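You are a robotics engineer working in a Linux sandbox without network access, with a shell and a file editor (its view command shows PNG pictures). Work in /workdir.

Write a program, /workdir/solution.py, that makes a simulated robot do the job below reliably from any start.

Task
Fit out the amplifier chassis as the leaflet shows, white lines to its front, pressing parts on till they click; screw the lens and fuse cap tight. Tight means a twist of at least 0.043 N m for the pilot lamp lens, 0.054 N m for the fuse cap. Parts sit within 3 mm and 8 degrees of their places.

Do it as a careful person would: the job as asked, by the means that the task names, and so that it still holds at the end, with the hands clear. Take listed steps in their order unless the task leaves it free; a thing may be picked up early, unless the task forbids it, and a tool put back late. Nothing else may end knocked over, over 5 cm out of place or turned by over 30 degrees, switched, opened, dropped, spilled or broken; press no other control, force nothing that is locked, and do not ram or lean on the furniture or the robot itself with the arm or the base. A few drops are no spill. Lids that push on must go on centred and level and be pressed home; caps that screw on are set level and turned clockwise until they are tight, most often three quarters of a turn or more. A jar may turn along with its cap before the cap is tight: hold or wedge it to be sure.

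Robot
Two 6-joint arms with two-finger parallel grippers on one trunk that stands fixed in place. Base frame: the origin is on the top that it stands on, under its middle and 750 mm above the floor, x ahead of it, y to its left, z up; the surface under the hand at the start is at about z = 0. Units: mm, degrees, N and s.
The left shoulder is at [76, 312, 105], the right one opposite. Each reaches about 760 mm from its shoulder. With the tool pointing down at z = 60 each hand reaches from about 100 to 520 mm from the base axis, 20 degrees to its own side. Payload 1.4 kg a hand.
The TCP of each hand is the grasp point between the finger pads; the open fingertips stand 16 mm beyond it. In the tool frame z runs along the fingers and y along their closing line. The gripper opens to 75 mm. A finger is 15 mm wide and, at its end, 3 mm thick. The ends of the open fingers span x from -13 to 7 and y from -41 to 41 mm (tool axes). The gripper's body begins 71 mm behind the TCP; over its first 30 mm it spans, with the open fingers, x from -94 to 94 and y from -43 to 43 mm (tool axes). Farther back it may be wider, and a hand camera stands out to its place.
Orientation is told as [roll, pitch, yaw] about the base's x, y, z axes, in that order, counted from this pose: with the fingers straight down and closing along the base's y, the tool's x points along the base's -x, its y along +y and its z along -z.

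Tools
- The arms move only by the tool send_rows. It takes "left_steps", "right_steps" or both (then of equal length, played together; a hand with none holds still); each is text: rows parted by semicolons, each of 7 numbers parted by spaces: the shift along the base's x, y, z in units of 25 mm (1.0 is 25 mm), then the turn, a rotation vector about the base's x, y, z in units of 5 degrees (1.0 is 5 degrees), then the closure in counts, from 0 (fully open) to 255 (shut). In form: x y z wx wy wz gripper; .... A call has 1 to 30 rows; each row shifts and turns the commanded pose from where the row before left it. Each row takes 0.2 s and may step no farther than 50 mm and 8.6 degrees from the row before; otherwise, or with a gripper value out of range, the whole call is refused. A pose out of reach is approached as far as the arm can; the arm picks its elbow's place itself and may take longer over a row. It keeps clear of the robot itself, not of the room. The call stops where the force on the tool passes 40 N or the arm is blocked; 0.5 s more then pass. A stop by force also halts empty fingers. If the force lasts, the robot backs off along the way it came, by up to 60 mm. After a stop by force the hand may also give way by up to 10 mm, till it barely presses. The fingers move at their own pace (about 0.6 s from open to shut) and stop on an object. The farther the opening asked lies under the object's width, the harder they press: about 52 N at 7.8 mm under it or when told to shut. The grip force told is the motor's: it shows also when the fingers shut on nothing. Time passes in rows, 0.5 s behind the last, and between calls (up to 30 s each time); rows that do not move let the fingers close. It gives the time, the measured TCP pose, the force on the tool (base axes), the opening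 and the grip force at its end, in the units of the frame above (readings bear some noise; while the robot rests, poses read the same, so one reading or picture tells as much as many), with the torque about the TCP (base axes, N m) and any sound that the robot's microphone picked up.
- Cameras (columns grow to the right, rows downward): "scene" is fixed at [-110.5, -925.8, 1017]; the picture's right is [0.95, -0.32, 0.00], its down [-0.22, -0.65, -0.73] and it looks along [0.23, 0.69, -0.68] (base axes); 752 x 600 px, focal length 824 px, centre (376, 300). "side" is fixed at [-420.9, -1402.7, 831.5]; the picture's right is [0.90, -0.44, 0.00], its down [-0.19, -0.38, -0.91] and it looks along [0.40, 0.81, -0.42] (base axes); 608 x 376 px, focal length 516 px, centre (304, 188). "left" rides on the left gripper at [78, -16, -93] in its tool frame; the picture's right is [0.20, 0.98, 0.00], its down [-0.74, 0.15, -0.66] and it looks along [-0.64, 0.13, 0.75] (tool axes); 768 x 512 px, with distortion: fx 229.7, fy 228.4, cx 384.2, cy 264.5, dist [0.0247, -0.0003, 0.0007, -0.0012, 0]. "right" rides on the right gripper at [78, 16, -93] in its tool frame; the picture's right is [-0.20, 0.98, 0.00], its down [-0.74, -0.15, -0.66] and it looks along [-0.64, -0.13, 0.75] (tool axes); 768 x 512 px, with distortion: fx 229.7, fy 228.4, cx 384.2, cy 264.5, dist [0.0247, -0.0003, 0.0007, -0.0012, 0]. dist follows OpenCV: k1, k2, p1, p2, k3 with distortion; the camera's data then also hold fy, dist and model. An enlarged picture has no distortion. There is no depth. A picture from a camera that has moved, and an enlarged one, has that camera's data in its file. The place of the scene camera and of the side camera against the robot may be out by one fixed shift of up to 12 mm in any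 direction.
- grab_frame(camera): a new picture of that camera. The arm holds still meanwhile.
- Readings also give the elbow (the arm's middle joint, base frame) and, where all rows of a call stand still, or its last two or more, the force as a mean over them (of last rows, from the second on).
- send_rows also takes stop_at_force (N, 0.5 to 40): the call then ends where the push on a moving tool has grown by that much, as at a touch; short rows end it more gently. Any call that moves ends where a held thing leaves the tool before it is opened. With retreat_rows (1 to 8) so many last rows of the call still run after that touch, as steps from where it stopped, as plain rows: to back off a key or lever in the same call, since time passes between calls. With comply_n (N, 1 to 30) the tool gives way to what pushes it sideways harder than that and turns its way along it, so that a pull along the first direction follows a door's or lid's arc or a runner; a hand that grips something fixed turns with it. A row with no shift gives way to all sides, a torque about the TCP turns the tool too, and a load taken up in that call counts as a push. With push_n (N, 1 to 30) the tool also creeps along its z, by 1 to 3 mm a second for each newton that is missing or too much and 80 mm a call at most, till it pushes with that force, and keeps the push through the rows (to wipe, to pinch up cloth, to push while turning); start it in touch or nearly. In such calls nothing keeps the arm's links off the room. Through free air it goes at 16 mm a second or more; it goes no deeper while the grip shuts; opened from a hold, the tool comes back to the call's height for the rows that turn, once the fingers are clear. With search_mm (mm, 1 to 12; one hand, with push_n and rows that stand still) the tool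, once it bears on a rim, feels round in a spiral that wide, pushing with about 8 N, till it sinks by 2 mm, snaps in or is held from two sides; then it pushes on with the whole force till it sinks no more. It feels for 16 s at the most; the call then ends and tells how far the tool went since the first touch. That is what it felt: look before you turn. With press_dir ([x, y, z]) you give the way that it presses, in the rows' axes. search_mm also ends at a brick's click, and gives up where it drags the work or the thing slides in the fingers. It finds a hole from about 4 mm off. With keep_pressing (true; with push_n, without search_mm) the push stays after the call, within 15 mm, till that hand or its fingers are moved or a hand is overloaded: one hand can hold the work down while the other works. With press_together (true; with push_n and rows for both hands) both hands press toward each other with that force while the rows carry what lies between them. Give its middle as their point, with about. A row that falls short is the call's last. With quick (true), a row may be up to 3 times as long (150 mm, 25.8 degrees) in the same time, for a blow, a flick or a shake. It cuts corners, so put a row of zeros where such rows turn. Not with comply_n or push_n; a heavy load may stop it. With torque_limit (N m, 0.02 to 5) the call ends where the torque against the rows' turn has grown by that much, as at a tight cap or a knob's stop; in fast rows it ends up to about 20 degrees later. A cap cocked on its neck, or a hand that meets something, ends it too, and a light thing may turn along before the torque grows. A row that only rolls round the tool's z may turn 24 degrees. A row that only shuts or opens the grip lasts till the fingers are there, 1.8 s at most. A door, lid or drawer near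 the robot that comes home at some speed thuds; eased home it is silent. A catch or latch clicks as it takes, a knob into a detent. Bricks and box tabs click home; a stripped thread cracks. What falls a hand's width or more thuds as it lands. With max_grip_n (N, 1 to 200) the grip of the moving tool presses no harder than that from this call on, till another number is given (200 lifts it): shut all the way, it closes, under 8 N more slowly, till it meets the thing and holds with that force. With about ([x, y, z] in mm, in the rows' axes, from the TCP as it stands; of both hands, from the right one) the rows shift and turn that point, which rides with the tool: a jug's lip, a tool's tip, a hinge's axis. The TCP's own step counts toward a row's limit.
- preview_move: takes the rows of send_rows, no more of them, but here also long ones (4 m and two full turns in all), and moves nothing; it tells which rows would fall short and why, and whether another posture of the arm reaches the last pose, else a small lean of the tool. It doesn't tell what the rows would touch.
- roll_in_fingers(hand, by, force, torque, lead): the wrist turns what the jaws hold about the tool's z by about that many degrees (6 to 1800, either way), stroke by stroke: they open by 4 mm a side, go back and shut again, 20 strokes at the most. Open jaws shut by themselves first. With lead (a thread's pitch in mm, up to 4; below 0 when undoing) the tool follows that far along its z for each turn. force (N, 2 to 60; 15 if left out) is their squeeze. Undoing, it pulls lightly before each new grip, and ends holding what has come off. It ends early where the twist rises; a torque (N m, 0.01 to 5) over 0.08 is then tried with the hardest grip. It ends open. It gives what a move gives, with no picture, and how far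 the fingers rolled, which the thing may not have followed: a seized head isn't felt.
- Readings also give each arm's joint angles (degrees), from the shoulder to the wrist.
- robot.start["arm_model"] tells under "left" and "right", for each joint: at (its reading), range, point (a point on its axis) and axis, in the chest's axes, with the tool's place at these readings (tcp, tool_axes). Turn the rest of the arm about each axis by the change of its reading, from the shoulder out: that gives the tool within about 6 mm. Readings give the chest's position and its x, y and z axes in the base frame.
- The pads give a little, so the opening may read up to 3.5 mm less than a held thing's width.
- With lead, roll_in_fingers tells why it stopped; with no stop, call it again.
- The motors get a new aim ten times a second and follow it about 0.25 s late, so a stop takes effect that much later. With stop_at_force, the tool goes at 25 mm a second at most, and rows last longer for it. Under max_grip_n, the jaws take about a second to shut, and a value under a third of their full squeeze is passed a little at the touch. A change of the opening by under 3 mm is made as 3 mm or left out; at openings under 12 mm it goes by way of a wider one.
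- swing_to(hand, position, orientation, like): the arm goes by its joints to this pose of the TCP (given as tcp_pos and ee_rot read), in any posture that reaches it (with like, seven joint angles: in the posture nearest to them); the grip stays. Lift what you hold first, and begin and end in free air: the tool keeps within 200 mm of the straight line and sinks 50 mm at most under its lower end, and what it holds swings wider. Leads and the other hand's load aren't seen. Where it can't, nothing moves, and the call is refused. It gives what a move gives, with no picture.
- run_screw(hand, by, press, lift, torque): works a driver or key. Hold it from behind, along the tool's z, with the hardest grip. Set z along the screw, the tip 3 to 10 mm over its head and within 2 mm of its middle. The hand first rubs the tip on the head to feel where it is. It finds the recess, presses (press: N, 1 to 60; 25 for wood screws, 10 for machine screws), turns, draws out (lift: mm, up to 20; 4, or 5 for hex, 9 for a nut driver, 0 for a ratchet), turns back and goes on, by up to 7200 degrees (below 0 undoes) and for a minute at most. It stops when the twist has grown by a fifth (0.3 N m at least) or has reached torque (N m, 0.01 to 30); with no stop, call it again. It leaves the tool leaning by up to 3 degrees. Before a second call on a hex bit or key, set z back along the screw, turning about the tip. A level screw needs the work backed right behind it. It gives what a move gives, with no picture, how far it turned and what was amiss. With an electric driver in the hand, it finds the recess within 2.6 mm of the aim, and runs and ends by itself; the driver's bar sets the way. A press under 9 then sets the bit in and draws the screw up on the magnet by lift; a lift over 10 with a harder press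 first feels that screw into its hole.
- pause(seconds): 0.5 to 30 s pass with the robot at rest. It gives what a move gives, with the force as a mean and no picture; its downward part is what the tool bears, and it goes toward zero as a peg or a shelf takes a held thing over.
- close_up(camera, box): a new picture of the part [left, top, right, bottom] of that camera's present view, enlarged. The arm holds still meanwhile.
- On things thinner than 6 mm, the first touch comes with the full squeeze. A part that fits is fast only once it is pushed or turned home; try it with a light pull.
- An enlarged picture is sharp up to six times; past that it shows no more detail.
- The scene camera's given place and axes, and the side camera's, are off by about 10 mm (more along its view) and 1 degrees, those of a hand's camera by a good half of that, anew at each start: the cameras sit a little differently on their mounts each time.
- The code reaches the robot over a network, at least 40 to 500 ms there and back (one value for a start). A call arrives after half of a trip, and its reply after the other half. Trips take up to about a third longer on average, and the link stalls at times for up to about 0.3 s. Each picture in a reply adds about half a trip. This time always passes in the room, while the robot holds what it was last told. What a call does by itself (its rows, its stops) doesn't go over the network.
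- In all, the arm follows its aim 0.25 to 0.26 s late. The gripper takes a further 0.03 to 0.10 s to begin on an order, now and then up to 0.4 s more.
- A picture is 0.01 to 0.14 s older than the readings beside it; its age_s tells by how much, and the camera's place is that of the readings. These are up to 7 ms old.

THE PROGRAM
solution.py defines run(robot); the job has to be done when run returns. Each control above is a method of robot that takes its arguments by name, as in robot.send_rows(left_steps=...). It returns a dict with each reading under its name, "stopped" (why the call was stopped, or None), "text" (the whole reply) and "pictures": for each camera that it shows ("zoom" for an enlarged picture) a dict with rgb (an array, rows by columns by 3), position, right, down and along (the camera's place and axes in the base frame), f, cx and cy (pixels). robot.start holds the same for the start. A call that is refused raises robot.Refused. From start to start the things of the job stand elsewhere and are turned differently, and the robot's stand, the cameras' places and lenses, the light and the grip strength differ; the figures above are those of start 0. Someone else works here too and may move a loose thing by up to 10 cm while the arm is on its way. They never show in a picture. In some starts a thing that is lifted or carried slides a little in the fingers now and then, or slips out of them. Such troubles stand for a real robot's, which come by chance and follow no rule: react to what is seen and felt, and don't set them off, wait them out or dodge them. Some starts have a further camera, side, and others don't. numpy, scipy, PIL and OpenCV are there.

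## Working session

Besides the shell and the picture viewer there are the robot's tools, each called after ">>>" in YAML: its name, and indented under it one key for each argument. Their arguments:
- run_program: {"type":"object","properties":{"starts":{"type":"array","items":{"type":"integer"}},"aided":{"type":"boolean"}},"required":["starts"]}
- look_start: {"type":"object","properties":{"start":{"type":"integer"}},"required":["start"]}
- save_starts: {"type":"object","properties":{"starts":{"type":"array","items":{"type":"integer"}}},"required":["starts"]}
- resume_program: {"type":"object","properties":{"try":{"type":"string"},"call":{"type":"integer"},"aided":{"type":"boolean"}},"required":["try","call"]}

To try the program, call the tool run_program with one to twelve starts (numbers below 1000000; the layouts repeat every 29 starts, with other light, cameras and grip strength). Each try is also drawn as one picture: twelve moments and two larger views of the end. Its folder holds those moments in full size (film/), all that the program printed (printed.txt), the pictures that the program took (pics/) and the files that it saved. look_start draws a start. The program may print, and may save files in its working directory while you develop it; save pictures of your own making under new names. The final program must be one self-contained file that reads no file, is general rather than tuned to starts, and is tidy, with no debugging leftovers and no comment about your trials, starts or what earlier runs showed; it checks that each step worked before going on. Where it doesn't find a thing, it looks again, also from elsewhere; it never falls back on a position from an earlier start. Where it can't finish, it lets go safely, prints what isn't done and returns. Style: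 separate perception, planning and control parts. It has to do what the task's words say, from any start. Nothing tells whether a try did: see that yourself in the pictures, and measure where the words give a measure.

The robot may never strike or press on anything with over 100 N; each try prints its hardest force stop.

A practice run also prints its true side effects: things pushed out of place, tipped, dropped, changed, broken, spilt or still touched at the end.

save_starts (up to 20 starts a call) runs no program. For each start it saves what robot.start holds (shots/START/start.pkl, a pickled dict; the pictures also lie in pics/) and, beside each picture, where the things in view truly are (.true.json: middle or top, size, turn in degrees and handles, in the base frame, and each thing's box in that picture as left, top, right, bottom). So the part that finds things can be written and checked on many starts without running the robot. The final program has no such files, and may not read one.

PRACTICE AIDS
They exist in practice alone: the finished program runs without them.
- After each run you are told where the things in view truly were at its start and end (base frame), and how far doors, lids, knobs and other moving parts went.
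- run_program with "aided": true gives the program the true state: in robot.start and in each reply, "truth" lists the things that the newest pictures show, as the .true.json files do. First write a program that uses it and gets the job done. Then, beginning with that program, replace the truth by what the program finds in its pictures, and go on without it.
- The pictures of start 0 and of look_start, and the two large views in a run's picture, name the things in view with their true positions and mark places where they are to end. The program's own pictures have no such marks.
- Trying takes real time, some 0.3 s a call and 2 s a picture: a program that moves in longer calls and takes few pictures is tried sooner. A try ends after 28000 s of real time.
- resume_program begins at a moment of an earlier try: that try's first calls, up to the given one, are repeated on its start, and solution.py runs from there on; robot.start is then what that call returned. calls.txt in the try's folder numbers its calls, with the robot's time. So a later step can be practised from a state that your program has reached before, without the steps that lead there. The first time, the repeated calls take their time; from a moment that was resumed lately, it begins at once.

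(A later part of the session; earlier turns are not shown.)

```bash
cd /workdir && cat src/j_job.py exp/h.py
```

```text
# ======================================================================================
# Control: taking, putting down and fitting the parts
# ======================================================================================

HOVER = 7.0
TIGHT = 0.1  # N m; well over what the lens and the cap need
SCREW_GRIP = {LENS: 18, CAP: 32}


class Job:
    def __init__(self, robot):
        self.cell, self.seats = Cell(robot), leaflet()
        self.whim, self.random = 0.0, np.random.default_rng(0)

    # -- choosing

    def planner(self, part, seat, spare=12.0):
        cell = self.cell
        rooms = {arm: Room(cell.things(arm, part) + cell.other(arm).solids(cell.other(arm).rest_posture)) for arm in cell.arms}
        return Planner(rooms, cell.ground, part, seat, self.whim, self.random, spare)

    def loose(self, kind):
        return [part for part in self.cell.parts if part.kind is kind and not part.fitted]

    def choose(self, seat):
        """The next move toward filling a seat."""
        if not self.loose(seat.kind):
            side = next((name for name, kinds in LAID_OUT.items() if seat.kind in kinds), "left")
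            middle = np.reshape(AREAS[side][0], (2, 2)).mean(1)
            if not self.cell.search(seat.kind, vec(*middle, 0), leans=((0, 0), (-0.6, 0), (0, 0.5), (0, -0.5))):
                raise GiveUp(f"no {seat.kind.name} is to be seen")
        move = next_move([self.planner(part, seat) for part in self.loose(seat.kind)])
        for spare in (12.0, 8.0):
            move = move or next_move([self.planner(part, seat, spare).reach_in() for part in self.loose(seat.kind)])
        if move is None:
            raise Setback(f"no way is found to take a {seat.kind.name}")
        return move

    def allows(self, move, tool):
        """Whether the hand that makes a move can be at a pose."""
        arm, cell = move.arm, self.cell
        hand = Clearance(arm.model, Room(cell.things(arm, move.part)), move.opening)
        return arm.kinematics.margin(arm.model.joints(tool)) > 2.5 and hand.of_hand(tool) > -1.5

    # -- taking

    def take(self, move, seat):
        """Grips and lifts the part; False if a close look shows that the move has to be planned anew."""
        arm, part, cell = move.arm, move.part, self.cell
        back = pose(p=-way_back(part.kind, move.grip) * EZ)
        before = Part(part.kind, part.T)
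        cell.rest(cell.other(arm))
        cell.travel(arm, arm.posture(part.T @ move.grip @ back), move.opening)
        if not find_again(part, cell.look_at(arm, part), cell.ground):
            self.look_round_for(part)
            return False
        if move.seated and part.kind.line and not part.line_seen:
            part.line_hidden = not cell.look_for_line(arm, part)
            return False
        tool = shifted(turned(before.T, rotvec(align(before.axis, part.axis)), before.middle), part.middle - before.middle) @ move.grip
        if (norm(part.middle - before.middle) > 8 or angle_between(part.axis, before.axis) > 12
                or not self.allows(move, tool) or not self.allows(move, move.tool_at_end(inv(tool) @ part.T))):
            return False
        arm.aim = arm.read
        arm.glide(tool @ back)
        arm.settle(tool @ back, 1.2, 2)
        arm.glide(tool)
        if pose_gap(arm.tool, tool)[0] > 5:
            raise Setback(f"the fingers met something on their way to the {part.kind.name}")
        arm.settle(tool, 1.3, 1)
        arm.grip(part, SCREW_GRIP.get(part.kind, 200))
        if not 0.55 * move.gap < arm.gap < 2 * part.kind.radius + 3:
            arm.release(move.opening)
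            raise Setback(f"the fingers did not close on the {part.kind.name}")
        part.line_seen, part.line_hidden = part.line_seen and before.tilt < 30, False
        arm.glide(*way_out(cell.clearance(arm), arm.tool, part), stride=6.0)
        return True

    def look_round_for(self, part):
        """Forgets a part that is not where it was thought to be, and looks for it near there."""
        self.cell.parts.remove(part)
        self.cell.search(part.kind, part.middle, 170)

    # -- putting down

    def bring(self, move, height):
        """Carries the part to this height over its place and looks at it; gives the tool's pose for the place."""
        arm = move.arm
        self.cell.travel(arm, arm.posture(shifted(move.tool_at_end(arm.held), height * EZ)))
        self.cell.look_in_hand(arm)
        tool = move.tool_at_end(arm.held)
        if not self.allows(move, tool):
            raise Setback(f"the {move.part.kind.name} has slid in the fingers")
        arm.aim = arm.read
        return tool

    def let_go(self, move):
        arm = move.arm
        back = way_back(move.part.kind, inv(arm.held))
        arm.release(move.opening)
        arm.glide(arm.aimed @ pose(p=-back * EZ))

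    def touch_down(self, arm, tool, depths):
        """Aims ever deeper under a pose till the held part bears on something, and leaves it resting there."""
        for depth in depths:
            arm.glide(shifted(tool, -depth * EZ), stride=4.0)
            over = arm.tool[2, 3] - tool[2, 3]
            if over > 2 - depth:
                break
        arm.glide(shifted(tool, (over - 0.3) * EZ))

    def park(self, move):
        self.touch_down(move.arm, self.bring(move, 14.0), (4, 9, 14))
        self.let_go(move)

    def put_down(self, arm, seat):
        """Puts a held part down wherever its present hold allows."""
        arm.glide(shifted(arm.tool, 2 * EZ))
        self.cell.look_in_hand(arm)
        planner = self.planner(arm.part, seat).take_only_by([(arm, inv(arm.held), 0.0)])
        move = next_move([planner], (Planner.upright, Planner.laid_down))
        if move is None:
            raise Setback(f"no place is found for the {arm.part.kind.name}")
        self.park(move)

    # -- fitting

    def slip_past(self, arm, tool_at, rim, thorough):
        """Lowers the held part onto a rim and rubs it round there till it sinks; gives whether it has."""
        arm.glide(tool_at(rim - 7), stride=3.5)
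        touch = arm.part.T[2, 3]
        if touch < rim - 3.5 and not thorough:
            return True
        for inner, outer in ((1, 2.5), (2.5, 4), (4, 5.5), (5.5, 7), (6, 3), (3, 1)):
            spiral = [shifted(tool_at(touch - 2.5), radius * level(45 * i)) for i, radius in enumerate(np.linspace(inner, outer, 24))]
            arm.glide(*spiral, tool_at(touch - 2.5), tool_at(touch - 7), stride=6.0)
            if arm.part.T[2, 3] < max(touch - 2.7, rim - 3.5):
                return True
        return False

    def press_home(self, arm, tool_at):
        """Presses ever harder till the part clicks; gives whether it has."""
        for force in (12, 20, 28, 35):
            if arm.clicked:
                break
            arm.press(arm.posture(tool_at(arm.part.T[2, 3])), force)
        arm.glide(tool_at(arm.part.T[2, 3]))
        return arm.clicked

    def sweep(self, move, tool, seat):
        """How far the open hand can turn about a seat's axis from a pose, backward and forward."""
        arm = move.arm
        hand = Clearance(arm.model, Room(self.cell.things(arm, move.part)), move.opening - 4)

        def free(angle):
            T = turned(tool, angle * EZ, seat.place)
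            return arm.kinematics.margin(arm.model.joints(T)) > 5 and hand.of_hand(T) > min(hand.of_hand(tool) - 0.5, 2.0)

        first, last = (next(angle for angle in range(0, 361 * way, 4 * way) if not free(angle + 4 * way)) for way in (1, -1))
        if first - last < 36:
            raise Setback(f"there is no room to turn the {move.part.kind.name}")
        return first, last

    def screw(self, move, tool_at, seat):
        """Turns the part clockwise, stroke by stroke, till it is tight; gives whether it is."""
        arm, part = move.arm, move.part
        start = arm.part.T[2, 3]
        first, last = self.sweep(move, tool_at(seat.home + 1), seat)
        angle, done = 0.0, 0.0

        def height(done):
            return max(start - seat.lead * done / 360, seat.home)

        def at(angle, done, over=0.0):
            return turned(tool_at(height(done) + over), angle * EZ, seat.place)

        while done < 2400:
            stops = 0
            while angle > last + 8 and stops < 2:
                push = -4.0 if done < 300 else -2.0
                stopped = arm.twist([at(a, done + angle - a, push) for a in np.arange(angle - 6, last - 1, -6)], TIGHT)
                turn = (angle - heading((arm.tool @ inv(tool_at(0)))[:3, 0]) + 30) % 360 - 30
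                angle, done = angle - turn, done + turn
                if not stopped:
                    break
                stops = stops + 1 if turn < 20 else 1
            arm.glide(at(angle, done))
            if stops == 2:
                return done > 300
            arm.release(move.opening - 4)
            arm.glide(*[at(a, done, 3.0) for a in np.linspace(angle, first, math.ceil((first - angle) / 8.2) + 1)], at(first, done))
            arm.settle(at(first, done), 1.0, 2)
            part.T, angle = seat.pose(height(done)), first
            arm.grip(part, SCREW_GRIP[part.kind] * (1 if done < 1400 else 1.5))
        return False

    def lower(self, arm, tool_at, seat):
        self.touch_down(arm, tool_at(seat.home), (3,))
        return arm.part.T[2, 3] < seat.home + 4

    def make_fast(self, move, tool_at, seat):
        if seat.lead:
            return self.screw(move, tool_at, seat)
        return self.press_home(move.arm, tool_at) if seat.pressed else self.lower(move.arm, tool_at, seat)

    def is_stuck(self, arm, tool_at):
        """Pulls lightly at the held part; gives whether it stays where it is."""
        height = arm.part.T[2, 3]
        arm.glide(tool_at(height + 8), stride=3.0)
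        if arm.part.T[2, 3] > height + 3:
            return False
        arm.glide(tool_at(height))
        return True

    def fit(self, move, seat):
        """Brings the held part to its seat and makes it fast there."""
        arm, part = move.arm, move.part
        if seat.lead:
            back = self.sweep(move, move.tool_at_end(arm.held), seat)[0]
            move.place = turned(move.place, (back - 4) * EZ, seat.place)
        for attempt in range(3):
            tool = self.bring(move, seat.clear + HOVER - seat.home)

            def tool_at(height):
                return shifted(tool, (height - seat.home) * EZ)

            arm.glide(tool_at(seat.clear + 3))
            arm.settle(tool_at(seat.clear + 3))
            arm.clicked = False
            sunk = all(self.slip_past(arm, tool_at, rim, attempt > 0 or seat.lead) for rim in seat.rims)
            fast = sunk and self.make_fast(move, tool_at, seat)
            if fast or self.is_stuck(arm, tool_at):
                height = part.T[2, 3]
                self.let_go(move)
                part.T, part.fitted = pose(rot(EZ * heading(part.T[:3, 0])), seat.pose(seat.home)[:3, 3]), True
                if not fast and (seat.lead or height > seat.home + 2):
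                    raise GiveUp(f"the {part.kind.name} is on the {seat.name}, but not home")
                return self.check(arm, part)
            arm.glide(tool_at(seat.clear + HOVER), stride=4.0)
        part.line_seen = False
        raise Setback(f"the {part.kind.name} does not go onto the {seat.name}")

    def check(self, arm, part):
        """Sees that a part has stayed on its seat."""
        if find_on_seat(part, self.cell.look_at(arm, part)):
            return
        for lean in ((-0.6, 0), (0, 0.6), (0, -0.6)):
            if self.cell.aim(arm, part.middle, 190, lean) and find_on_seat(part, self.cell.look_at(arm, part)):
                return
        self.look_round_for(part)

    # -- the whole job

    def recover(self, seat):
        """Gets both hands empty and into free air after a setback."""
        for arm in self.cell.arms:
            part = arm.part
            if part and arm.gap < 0.5 * arm.held_gap:
                arm.part = None
                self.look_round_for(part)
            elif part:
                self.put_down(arm, seat)
            elif self.cell.clearance(arm).of_arm(arm.q) < 4:
                arm.glide(arm.tool @ pose(p=-25 * EZ))

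    def fill(self, seat):
        self.whim, troubled = 0.0, False
        for _ in range(16):
            try:
                if troubled:
                    self.recover(seat)
                troubled = False
                move = self.choose(seat)
                if not self.take(move, seat):
                    self.whim += 0.2
                elif move.seated:
                    self.fit(move, seat)
                else:
                    self.park(move)
                if move.part.fitted and move.part in self.cell.parts:
                    return
            except Setback as setback:
                print(f"{seat.kind.name}: {setback}")
                self.whim, troubled = self.whim + 0.7, True
        raise GiveUp(f"the {seat.kind.name} could not be fitted")

    def run(self):
        self.cell.unfold()
        for arm in self.cell.arms:
            self.cell.survey(arm)
        while self.seats:
            self.fill(self.seats[0])
            self.seats.pop(0)

    def drop_off(self, arm):
        """Lowers the held part straight down onto whatever is there, and lets go."""
        self.touch_down(arm, arm.tool, range(6, 200, 6))
        arm.release(arm.gap + 12)
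        arm.glide(shifted(arm.aimed, 30 * EZ))

    def finish(self):
        """Lets go safely of what is still held, and takes the hands away."""
        for arm in self.cell.arms:
            steps = [lambda: arm.part and self.put_down(arm, self.seats[0]), lambda: arm.part and self.drop_off(arm),
                     lambda: self.cell.rest(arm)]
            for step in steps:
                try:
                    step()
                except Setback as setback:
                    print(f"While clearing away: {setback}.")


def run(robot):
    cv2.setNumThreads(1)
    job = Job(robot)
    try:
        job.run()
    except (Setback, GiveUp) as reason:
        print(f"Stopped: {reason}.")
    job.finish()
    print("Not done: " + "; ".join(f"{seat.kind.name} on the {seat.name}" for seat in job.seats) if job.seats else "All parts are fitted.")

# ---------------------------------------------------------------- development harness
import resource, pickle, time, builtins, traceback, os
np.set_printoptions(precision=1,suppress=True,linewidth=190)
_out=open('log.txt','w'); _pk=open('views.pkl','wb')
START=int(os.getcwd().split('start')[-1]) if 'start' in os.getcwd() else 0
CYS={0:100,1:200,2:100,3:200,4:200,5:200,6:200,7:50,8:100,9:200,10:100,11:150,12:200,13:200,14:150,15:50,16:100,17:100,18:150,19:200,20:200,21:200,22:200,23:150,24:100,25:100,26:100,27:50,28:150}
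NAMES={POWER:'power',RECTIFIER:'rect',CAPACITOR:'filter',PREAMP:'preamp',SHIELD:'tube sh',FUSE:'mains',LENS:'pilot',CAP:'fuse cap',BLACK_KNOB:'ampl',RED_KNOB:'ampl'}
class H: t=0; calls=0; truth=[]; n=0; job=None; loud=False; t0=time.time()
def log(*a): builtins.print(f'{H.calls:4d} {H.t:5.0f}',*[re.sub(' +',' ',str(x)).replace('[ ','[') if isinstance(x,np.ndarray) else x for x in a],file=_out,flush=True)
def print(*a): log('PRINT',*a); builtins.print(*a)
def usage(): r=resource.getrusage(0); return f'cpu {r.ru_utime+r.ru_stime:.0f} mem {r.ru_maxrss//1024} real {time.time()-H.t0:.0f}'
class Spy:
    def __init__(s,robot): s.robot=robot; s.start=robot.start; s.Refused=robot.Refused
    def __getattr__(s,n):
        f=getattr(s.robot,n)
        def g(**k):
            H.calls+=1
            try: r=f(**k)
            except s.Refused as e: log('   REFUSED',str(e)[:300]); raise
            H.t=r.get('t',H.t)
            if r.get('truth'): H.truth=r['truth']
            if n not in('grab_frame','close_up'):
                x=' | '.join(l for l in r['text'].split('\n') if not l.startswith(('left_','right_','chest','t:','truth')) and l.strip())
                if x: log('   >',x[:260])
            return r
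        return g
def true_of(part):
    ts=[(vec(*t['centre'])-(259.3,CYS[START%29],0),t) for t in H.truth if t['name'].startswith(NAMES[part.kind]) and 'centre' in t]
    if not ts: return None
    p,t=min(ts,key=lambda x:norm(x[0]-part.middle)); return p,t['yaw']-90,t['tilt']
def tell(part):
    s=f"{part.kind.name[:9]} {re.sub(' +',' ',str(part.middle))} t{part.tilt:.1f}"+(f" l{heading(part.T[:3,0]):.0f}{'' if part.line_seen else '?'}" if part.kind.line else ''); t=true_of(part)
    if t and norm(t[0]-part.middle)<25: s+=f" | err {re.sub(' +',' ',str(part.middle-t[0]))} t{t[2]}"+(f" dl{wrap(heading(part.T[:3,0])-t[1]):.0f}" if part.kind.line and t[2]<30 else '')
    return s
def keep(view,tag,**more):
    d={k:v for k,v in view.__dict__.items() if k!='rgb'}; H.n+=1
    d.update(more,tag=tag,n=H.n,call=H.calls,shot=dict(view.shot.__dict__),truth=H.truth,jpg=cv2.imencode('.jpg',view.rgb[...,::-1],[cv2.IMWRITE_JPEG_QUALITY,95])[1],
             parts=[(p.kind.name,p.T.copy(),p.line_seen,p.fitted) for p in H.job.cell.parts])
    pickle.dump(d,_pk); _pk.flush(); return f'#{H.n}'
class _P(pickle.Pickler):
    def persistent_id(s,o):
        if isinstance(o,Spy): return 'robot'
        if isinstance(o,Kind): return 'kind:'+o.name
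        if isinstance(o,Ground): return 'ground'
        if isinstance(o,type) and globals().get(o.__name__) is o and o.__module__==Spy.__module__: return o.__name__
class _U(pickle.Unpickler):
    def persistent_load(s,n):
        if n.startswith('kind:'): return next(k for k in KINDS if k.name==n[5:])
        return s.spy if n=='robot' else Ground() if n=='ground' else globals()[n]
def checkpoint(): _P(open(f'ck_{H.calls}.pkl','wb')).dump((H.calls,H.job))
def restore(robot,path):
    u=_U(open(path,'rb')); u.spy=Spy(robot); H.calls,H.job=u.load(); return H.job
def hook(owner,name):
    def deco(f):
        old=owner[name] if isinstance(owner,dict) else getattr(owner,name)
        def new(*a,**k): return f(old,*a,**k)
        owner.__setitem__(name,new) if isinstance(owner,dict) else setattr(owner,name,new)
    return deco
def st(arm):
    r=arm.reply; T=arm.tool; A=arm.aimed
    s=f"F{vec(*r[arm.name+'_force'])} Mz{r[arm.name+'_moment'][2]:.2f} gap{arm.gap:.1f} g{r[arm.name+'_gripper_force']:.0f} aim{A[:3,3]-T[:3,3]}"
    return re.sub(' +',' ',(f"foot{arm.part.T[:3,3]} t{arm.part.tilt:.1f} " if arm.part else f"tcp{T[:3,3]} ")+s).replace('[ ','[')
G=globals()
@hook(Cell,'scan_of')
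def _(old,cell,arm,whole,view,target,without=None):
    s=old(cell,arm,whole,view,target,without); s.tag=keep(view,'scan',arm=arm.name,target=target,placed=whole.placed,without=next((i for i,p in enumerate(cell.parts) if p is without),None))
    s.tag+=('' if whole.placed else ' unplaced')+f' cam{norm(whole.eye-arm.model.camera(whole.shot)[:3,3]):.1f}'; return s
@hook(Cell,'overview')
def _(old,cell,arm):
    T=arm.tool; v=old(cell,arm); d=arm.tool[:3,3]-T[:3,3]
    if norm(d)>1.5 and not cell.unseen[arm.name]: log('   model moved',d)
    return v
@hook(G,'find_again')
def _(old,part,scan,ground):
    m=part.middle; r=old(part,scan,ground); log('  again',scan.tag,r,f'moved {norm(part.middle-m):.1f} like {likeness(part,[scan]):.2f}',tell(part)); pickle.dump(dict(tag='result',n=H.n,kind=part.kind.name,T=part.T),_pk); return r
@hook(G,'find_in_hand')
def _(old,part,tool,scan):
    m=part.middle; r=old(part,tool,scan); log('  inhand',scan.tag,'SLID' if r else '','by',part.middle-m,f'like {likeness(part,[scan]):.2f}',tell(part)); pickle.dump(dict(tag='result',n=H.n,kind=part.kind.name,T=part.T),_pk); return r
@hook(G,'find_on_seat')
def _(old,part,scan):
    r=old(part,scan); log('  onseat',scan.tag,r,f'like {likeness(part,[scan]):.2f}',tell(part)); pickle.dump(dict(tag='result',n=H.n,kind=part.kind.name,T=part.T),_pk); return r
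@hook(Cell,'survey')
def _(old,cell,arm):
    n=len(cell.parts); old(cell,arm); log('SURVEY',arm.name,arm.model.x[:6],'missing',{k.name:c for k,c in cell.missing().items() if c and (k in LAID_OUT[arm.name] or k is FUSE)},usage())
    for p in cell.parts[n:]: log('    ',tell(p),f'sc{p.score:.0f}')
@hook(Cell,'search')
def _(old,cell,kind,near,*a,**k):
    log(' SEARCH',kind.name,near); before=list(cell.parts); r=old(cell,kind,near,*a,**k); log(' searched',r,[tell(p) for p in cell.parts if p not in before]); return r
@hook(Job,'fill')
def _(old,job,seat):
    checkpoint(); log('SEAT',seat.name,seat.kind.name,usage()); old(job,seat)
@hook(Job,'take')
def _(old,job,m,seat):
    tool=m.part.T@m.grip; log(' TAKE',m.arm.name,'SEAT' if m.seated else 'park',f"c{m.cost:.1f}",m.part.middle,f"t{m.part.tilt:.0f} lean{angle_between(m.grip[:3,2],-EZ):.0f} h{m.grip[2,3]:.0f} gap{m.gap:.0f} tool{angle_between(tool[:3,2],-EZ):.0f}>{angle_between((m.place@m.grip)[:3,2],-EZ):.0f} to",m.place[:3,3],f't{angle_between(m.place[:3,2],EZ):.0f}')
    r=old(job,m,seat); log('  taken',r,st(m.arm) if r else ''); return r
@hook(Arm,'grip')
def _(old,arm,part,force):
    T=arm.tool; old(arm,part,force); log('  grip moved',arm.tool[:3,3]-T[:3,3],st(arm))
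@hook(Arm,'release')
def _(old,arm,gap):
    T=arm.tool; s=st(arm); old(arm,gap); log('  release',s,'moved',arm.tool[:3,3]-T[:3,3])
@hook(Arm,'press')
def _(old,arm,q,force): old(arm,q,force); log('  press',force,st(arm),'CLICK' if arm.clicked else '')
@hook(Arm,'twist')
def _(old,arm,poses,torque):
    T=arm.tool; r=old(arm,poses,torque); log('  twist',f'{len(poses)*6} got {-heading((arm.tool@inv(T))[:3,0])%360:.0f}',r,st(arm)); return r
@hook(Arm,'glide')
def _(old,arm,*poses,**k):
    old(arm,*poses,**k)
    if H.loud: log('    glide',len(poses),st(arm))
@hook(Arm,'settle')
def _(old,arm,T,*a):
    d=pose_gap(arm.tool,T); n=H.calls; loud,H.loud=H.loud,False; old(arm,T,*a); H.loud=loud; e=pose_gap(arm.tool,T)
    if max(e)>1.2 or H.loud: log(f'    settle {d[0]:.1f}/{d[1]:.1f} > {e[0]:.1f}/{e[1]:.1f} in {H.calls-n}')
for _n in('slip_past','touch_down','is_stuck'):
    @hook(Job,_n)
    def _(old,job,*a,_n=_n):
        H.loud=True
        try: r=old(job,*a)
        finally: H.loud=False
        log('  '+_n,r); return r
@hook(Job,'sweep')
def _(old,*a): r=old(*a); log('  sweep',r); return r
@hook(Cell,'travel')
def _(old,cell,arm,goal,gap=None):
    t=H.t; old(cell,arm,goal,gap); d=pose_gap(arm.tool,arm.model.tool(goal))
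    if d[0]>5 or H.t-t>14: log(f'   travel off {d[0]:.1f}/{d[1]:.1f} {H.t-t:.0f}s',arm.q,goal)
SUBSETS=None
def run(robot):
    cv2.setNumThreads(1); job=H.job=Job(Spy(robot))
    try:
        if SUBSETS: job.seats=[job.seats[i] for i in SUBSETS[START//29%len(SUBSETS)]]
        try: job.run()
        except (Setback,GiveUp) as reason: print(f"Stopped: {reason}.")
        job.finish(); print('LEFT',[s.name for s in job.seats],usage())
    except Exception: log(traceback.format_exc()); builtins.print('EXC')
```

```bash
cd /workdir && cat src/b_view.py src/d_scan.py
```

```text
# ======================================================================================
# Perception: pictures
# ======================================================================================


class View:
    """A picture with its lens and the pose T of its camera."""

    def __init__(self, picture, T=None):
        self.rgb = np.ascontiguousarray(picture["rgb"], np.uint8)
        self.past_fingers = EZ
        self.height, self.width = self.rgb.shape[:2]
        self.f = vec(picture["f"], picture.get("fy", picture["f"]))
        self.centre = vec(picture["cx"], picture["cy"])
        self.dist = np.asarray(picture.get("dist", np.zeros(5)), float)
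        axes = np.column_stack([picture["right"], picture["down"], picture["along"]])
        self.T = pose(Rotation.from_matrix(axes).as_matrix(), picture["position"]) if T is None else T

    @property
    def eye(self):
        return self.T[:3, 3]

    def blurred(self, sigma=0.7):
        return cv2.GaussianBlur(self.rgb.astype(np.float32), (0, 0), sigma)

    def _distort(self, n):
        if not self.dist.any():
            return n
        k1, k2, p1, p2 = self.dist[:4]
        x, y = n[..., 0], n[..., 1]
        r2 = np.minimum(x * x + y * y, 9.0)
        radial = 1 + k1 * r2 + k2 * r2 * r2
        return np.stack([x * radial + 2 * p1 * x * y + p2 * (r2 + 2 * x * x),
                         y * radial + 2 * p2 * x * y + p1 * (r2 + 2 * y * y)], -1)

    def project(self, points, T=None):
        T = self.T if T is None else T
        return self.pixels_of((np.asarray(points, float) - T[:3, 3]) @ T[:3, :3])

    def pixels_of(self, c):
        """The pixels of points given in the camera's own axes."""
        return self._distort(c[..., :2] / np.maximum(c[..., 2:], 1e-3)) * self.f + self.centre

    def shows(self, points, border=2):
        """Whether the points lie in the picture, and clear of the hand's own fingers."""
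        c = (np.asarray(points, float) - self.eye) @ self.T[:3, :3]
        return self.inside(self.pixels_of(c), border) & (c[..., 2] > 20) & (c @ self.past_fingers > 0)

    def rays(self, pixels):
        wanted = (np.asarray(pixels, float) - self.centre) / self.f
        n = wanted.copy()
        for _ in range(6):
            n += wanted - self._distort(n)
        return unit(np.concatenate([n, np.ones_like(n[..., :1])], -1)) @ self.T[:3, :3].T

    def on_plane(self, pixels, z):
        d = self.rays(pixels)
        return self.eye + d * ((z - self.eye[2]) / np.minimum(d[..., 2:], -1e-3))

    def inside(self, pixels, border=2):
        x, y = pixels[..., 0], pixels[..., 1]
        return (x > border) & (y > border) & (x < self.width - 1 - border) & (y < self.height - 1 - border)

    @staticmethod
    def sample(pixels, image):
        flat = np.clip(np.asarray(pixels).reshape(-1, 2), -9999, 9999).astype(np.float32) - 0.5
        rows = -(-len(flat) // 4096)
        grid = np.resize(flat, (rows, 4096, 2)) if rows > 1 else flat[None]
        got = cv2.remap(image, grid, None, cv2.INTER_LINEAR, borderMode=cv2.BORDER_REPLICATE)
        return got.reshape((-1,) + image.shape[2:])[:len(flat)].reshape(pixels.shape[:-1] + image.shape[2:])


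# ======================================================================================
# Perception: how well a part in a given pose explains a picture
# ======================================================================================

# Mean and spread of warmth (log red/blue), greenness and log brightness; then the share of
# places where what lies behind or round it shows instead.
COLOURS = {
    "mat": ((-0.33, 0.04, 4.3), (0.09, 0.04, 0.7), 0), "table": ((0.16, 0.03, 4.8), (0.11, 0.04, 0.65), 0),
    "wood": ((0.62, 0.08, 4.4), (0.2, 0.05, 0.7), 0), "strip": ((0.9, -0.4, 3.8), (0.3, 0.15, 0.6), 0),
    "steel": ((0.05, 0.02, 4.6), (0.13, 0.04, 0.65), 0.3), "metal": ((0.1, 0.02, 4.9), (0.12, 0.04, 0.5), 0.1),
    "black": ((0.12, 0.02, 3.4), (0.11, 0.05, 0.4), 0.03), "hole": ((0.0, 0.02, 3.1), (0.2, 0.05, 0.5), 0.2),
    "anode": ((0.06, 0.02, 4.3), (0.11, 0.04, 0.4), 0.05), "mica": ((0.12, 0.02, 4.8), (0.13, 0.04, 0.45), 0.2),
    "mirror": ((0.1, 0.02, 4.3), (0.25, 0.05, 0.7), 0.4), "pins": ((0.1, 0.02, 4.2), (0.15, 0.05, 0.6), 0.4),
    "red": ((1.25, -0.55, 3.9), (0.3, 0.16, 0.5), 0.02), "blue": ((-1.05, -0.2, 4.1), (0.3, 0.1, 0.55), 0.02),
    "amber": ((1.35, 0.08, 4.3), (0.35, 0.12, 0.5), 0.02)}
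MATERIALS = list(COLOURS)


class Probes:
    """Points on a kind of part, in axes that turn with the viewer: x toward it, z along the part.

    Patches tell the colour that is to be expected, edges a line along their tangent. Their weights,
    area and length as seen, are tabled by the angle between the part's axis and the viewer."""

    STEP = 5.0

    def __init__(self, kind):
        self.heights = np.array([0.0] + [h + 1e-3 * i for i, (h, _, _) in enumerate(kind.outline)])
        self.radii = np.array([0.0] + [r for _, r, _ in kind.outline])
        angles = np.radians(np.arange(0, 181, self.STEP))
        self.ways = np.column_stack([np.sin(angles), 0 * angles, np.cos(angles)])
        patches, edges = [], []
        corners = [(0.0, 0.0, None)] + kind.outline
        for (h0, r0, _), (h1, r1, material) in zip(corners[:-1], corners[1:]):
            length = math.hypot(h1 - h0, r1 - r0)
            count = math.ceil(length / 7)
            for t in (np.arange(count) + 0.5) / count:
                h, r = h0 + t * (h1 - h0), r0 + t * (r1 - r0)
                for u in map(level, range(18, 360, 36)):
                    normal = (u * (h1 - h0) - EZ * (r1 - r0)) / length
                    patches.append((r * u + h * EZ, normal, 0.63 * r * length / count, MATERIALS.index(material)))
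            edges += self._sides(h0, r0, h1, r1, 1.0, (1, 0.5, 0) if material == "pins" else (1,))
            if r1 > 0 and (material != "pins") and length > 1.5:
                edges += self._rim(h1, r1, 1.0)
        if kind.glass:
            low, high, r = kind.glass
            edges += self._sides(low, r, high, r, 0.6, (1,)) + self._rim(low, r, 0.4)
        points, normals, areas, materials = map(np.array, zip(*patches))
        weights = np.maximum(self.ways @ normals.T, 0) * areas * self._visible(points)
        used = weights.max(0) > 1
        self.patches, self.patch_weights, self.materials = self._padded(points[used]), weights[:, used].astype(np.float32), materials[used]
        points, tangents, lengths = map(np.array, zip(*edges))
        weights = np.sqrt(1.0001 - (self.ways @ tangents.T) ** 2) * lengths * self._visible(points)
        self.edges, self.edge_weights, self.tangents = self._padded(points), weights.astype(np.float32), tangents.astype(np.float32)

    @staticmethod
    def _padded(points):
        return np.column_stack([points, np.ones(len(points))]).astype(np.float32)

    @staticmethod
    def _rim(h, r, strength):
        count = 8 if r < 7 else 14
        return [(r * u + h * EZ, cross(EZ, u), strength * 2 * math.pi * r / count) for u in map(level, np.arange(count) * 360 / count)]

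    @staticmethod
    def _sides(h0, r0, h1, r1, strength, shares):
        if h1 - h0 < 2 or r0 - r1 > h1 - h0:
            return []
        count = math.ceil((h1 - h0) / 6)
        outs = {(math.sqrt(1 - s * s), sign * s, 0) for s in shares for sign in (1, -1)}
        return [((r0 + t * (r1 - r0)) * vec(*u) + (h0 + t * (h1 - h0)) * EZ, unit((r1 - r0) * vec(*u) + (h1 - h0) * EZ), strength * (h1 - h0) / count)
                for t in (np.arange(count) + 0.5) / count for u in sorted(outs)]

    def _visible(self, points):
        steps = np.geomspace(0.6, 90, 50)[:, None, None]
        seen = []
        for way in self.ways:
            p = points + steps * way
            seen.append(np.all(np.hypot(p[..., 0], p[..., 1]) > np.interp(p[..., 2], self.heights, self.radii, -1, -1) - 0.3, 0))
        return np.array(seen)


probes_of = functools.lru_cache(maxsize=None)(Probes)


def thin_edges(view):
    """One pixel wide edges, as the cosine and sine of twice their direction, fading where they are weak."""
    smooth = np.log(view.blurred(1.1) + 14.0)
    gx, gy = (cv2.Sobel(smooth, -1, dx, 1 - dx, scale=0.125) for dx in (1, 0))
    mean = np.full((1, 3), 1 / 3, np.float32)
    a, b = cv2.transform(gy * gy - gx * gx, mean), cv2.transform(-2 * gx * gy, mean)
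    power = np.hypot(a, b) + 1e-9
    nx, ny = cv2.polarToCart(None, cv2.phase(-a, -b) / 2)
    x, y = np.meshgrid(np.arange(view.width, dtype=np.float32), np.arange(view.height, dtype=np.float32))
    beside = np.maximum(*[cv2.remap(power, x + s * nx, y + s * ny, cv2.INTER_LINEAR) for s in (1, -1)])
    strength = (power > beside) * np.clip(np.log(power / 0.012 ** 2) / 3.2, 0, 1) / power
    return a * strength, b * strength


class Scan:
    """A picture made ready for finding parts at about a distance, against the room that is known."""

    CELL = 4
    BLURS = (2.4, 1.0, 0.4)

    def __init__(self, view, room, distance):
        self.view, self.scale = view, view.f[0] / distance
        self.size = (view.width // self.CELL, view.height // self.CELL)
        grid = (np.stack(np.meshgrid(*map(np.arange, self.size)), -1).reshape(-1, 2) + 0.5) * self.CELL
        solid, depth = (a.reshape(self.size[::-1]) for a in room.cast(view.eye, view.rays(grid)))
        self.behind = np.array([MATERIALS.index(s.material) if s.material in COLOURS else -1 for s in room.solids])[solid]
        self.depth = depth.astype(np.float32)
        self.free = np.pad(np.ones(np.subtract(self.size[::-1], 2), np.float32), 1)
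        self.cover(view.hand, 0.8)
        self.colour_maps = self._colour_maps()
        self.edge_maps = self._edge_maps()

    def cover(self, balls, spare=0.0):
        """Leaves out what these balls (x, y, z, radius) hide."""
        view = self.view
        c = apply(inv(view.T), balls[:, :3])
        for centre, ahead, radius in zip(view.pixels_of(c), c, balls[:, 3]):
            if ahead[2] > 0.5 * norm(ahead) > radius:
                size = (radius + spare) * view.f[0] * norm(ahead) / ahead[2] ** 2
                cv2.circle(self.free, tuple(int(v) for v in centre / self.CELL), round(size / self.CELL), 0, -1)

    def _colour_maps(self):
        """For each material, how much better it explains each place than the room behind does."""
        r, g, b = np.log(cv2.resize(self.view.rgb, self.size, interpolation=cv2.INTER_AREA).astype(np.float32) + 8).transpose(2, 0, 1)
        colour = np.stack([r - b, g - (r + b) / 2, (r + g + b) / 3], -1)
        mat = (self.behind == 0) & (self.free > 0) & (colour[..., 0] < -0.12)
        if mat.sum() > 500:
            colour[..., :2] -= np.clip(np.median(colour[mat], 0) - COLOURS["mat"][0], -0.12, 0.12)[:2]
        odds = np.array([(1 + np.sum(((colour - np.float32(mean)) / np.float32(spread)) ** 2, -1) / 5) ** -4 / np.prod(spread)
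                         for mean, spread, _ in COLOURS.values()])
        room = np.take_along_axis(odds, np.maximum(self.behind, 0)[None], 0)[0]
        room = np.where(self.behind < 0, 0.5 * odds[MATERIALS.index("table")] + 0.3 * odds[MATERIALS.index("black")] + 6, room) + 0.5
        shares = np.float32([share for _, _, share in COLOURS.values()])[:, None, None]
        return (np.clip(np.log((1 - shares) * (odds + 0.5) / room + shares), -2.5, 2.5) * self.free).astype(np.float32).reshape(-1, self.size[0])

    def _edge_maps(self):
        free = cv2.resize(self.free, (self.view.width, self.view.height))
        a, b = thin_edges(self.view)
        thin, maps = cv2.merge([a * free, b * free]), []
        for blur in self.BLURS:
            sigma = max(0.9, blur * self.scale)
            shrink = 2 ** int(min(2, math.log2(max(1, sigma / 1.2))))
            small = cv2.resize(thin, None, fx=1 / shrink, fy=1 / shrink, interpolation=cv2.INTER_AREA)
            field = cv2.GaussianBlur(small, (0, 0), sigma / shrink) * (2.5 * sigma)
            field /= np.maximum(1, np.hypot(field[..., :1], field[..., 1:]) ** 0.7)
            maps.append((shrink, field))
        return maps

    def _look(self, points, frames):
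        """The pixels of probes, their own directions, and whether nothing known hides them."""
        c = points @ frames
        n = c[..., :2] / np.maximum(c[..., 2:], 5)
        pixels = n * np.float32(self.view.f) + np.float32(self.view.centre)
        cells = np.clip(pixels / self.CELL - 0.5, 0, np.float32(self.size) - 1)
        reach = c[..., 2] * np.sqrt(1 + n[..., 0] ** 2 + n[..., 1] ** 2)
        seen = cv2.remap(self.free, cells, None, cv2.INTER_NEAREST) * (cv2.remap(self.depth, cells, None, cv2.INTER_NEAREST) > reach - 6)
        return pixels, cells, n, seen

    def worth(self, spots):
        """How well the picture shows what is round each spot; zero if it does not."""
        seen = self.whiteness(spots[:, None] + 25 * np.array([EX, -EX, EY, -EY, 0 * EX]))[1]
        return seen[:, 4] * seen.mean(1) ** 3 * unit(self.view.eye - spots)[:, 2] / np.linalg.norm(self.view.eye - spots, axis=1)

    def evidence(self, kind, middles, axes, sharpness):
        """For many poses of a part: how much the picture speaks for each, and the share of its surface
        and the length of its edges that are in sight."""
        probes, view = probes_of(kind), self.view
        toward = unit(view.eye - middles)
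        row = np.rint(np.degrees(np.arccos(np.clip(np.sum(axes * toward, 1), -1, 1))) / probes.STEP).astype(int)
        side = unit(np.cross(axes, toward + 1e-6 * EX))
        frames = np.float32(np.stack([np.cross(side, axes), side, axes, middles - axes * kind.length / 2 - view.eye], 1) @ view.T[:3, :3])
        _, cells, _, seen = self._look(probes.patches, frames)
        cells[..., 1] += probes.materials * self.size[1]
        weights = probes.patch_weights[row]
        colours = np.sum(cv2.remap(self.colour_maps, cells, None, cv2.INTER_LINEAR) * seen * weights, 1)
        shown = np.sum(seen * weights, 1) / weights.sum(1)
        pixels, _, n, seen = self._look(probes.edges, frames)
        t = probes.tangents @ frames[:, :3]
        dx, dy = t[..., 0] - n[..., 0] * t[..., 2], t[..., 1] - n[..., 1] * t[..., 2]
        shrink, field = self.edge_maps[sharpness]
        found = cv2.remap(field, pixels / shrink - 0.5, None, cv2.INTER_LINEAR)
        along = (found[..., 0] * (dx * dx - dy * dy) + found[..., 1] * 2 * dx * dy) / (dx * dx + dy * dy + 1e-6)
        lengths = seen * probes.edge_weights[row]
        lines = np.sum((along - (0.3, 0.22, 0.15)[sharpness]) * lengths, 1)
        return lines + (0.08, 0.06, 0.03)[sharpness] * colours, shown, lengths.sum(1)

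    def whiteness(self, points):
        """The logarithm of the weakest colour at points, and whether they are in sight."""
        local = np.float32(apply(inv(self.view.T), points.reshape(len(points), -1, 3)))
        pixels, _, _, seen = self._look(local, np.eye(3, dtype=np.float32))
        white = np.log(self.view.sample(pixels, self.view.rgb).min(-1) + 10.0)
        return white.reshape(points.shape[:-1]), seen.reshape(points.shape[:-1])
```

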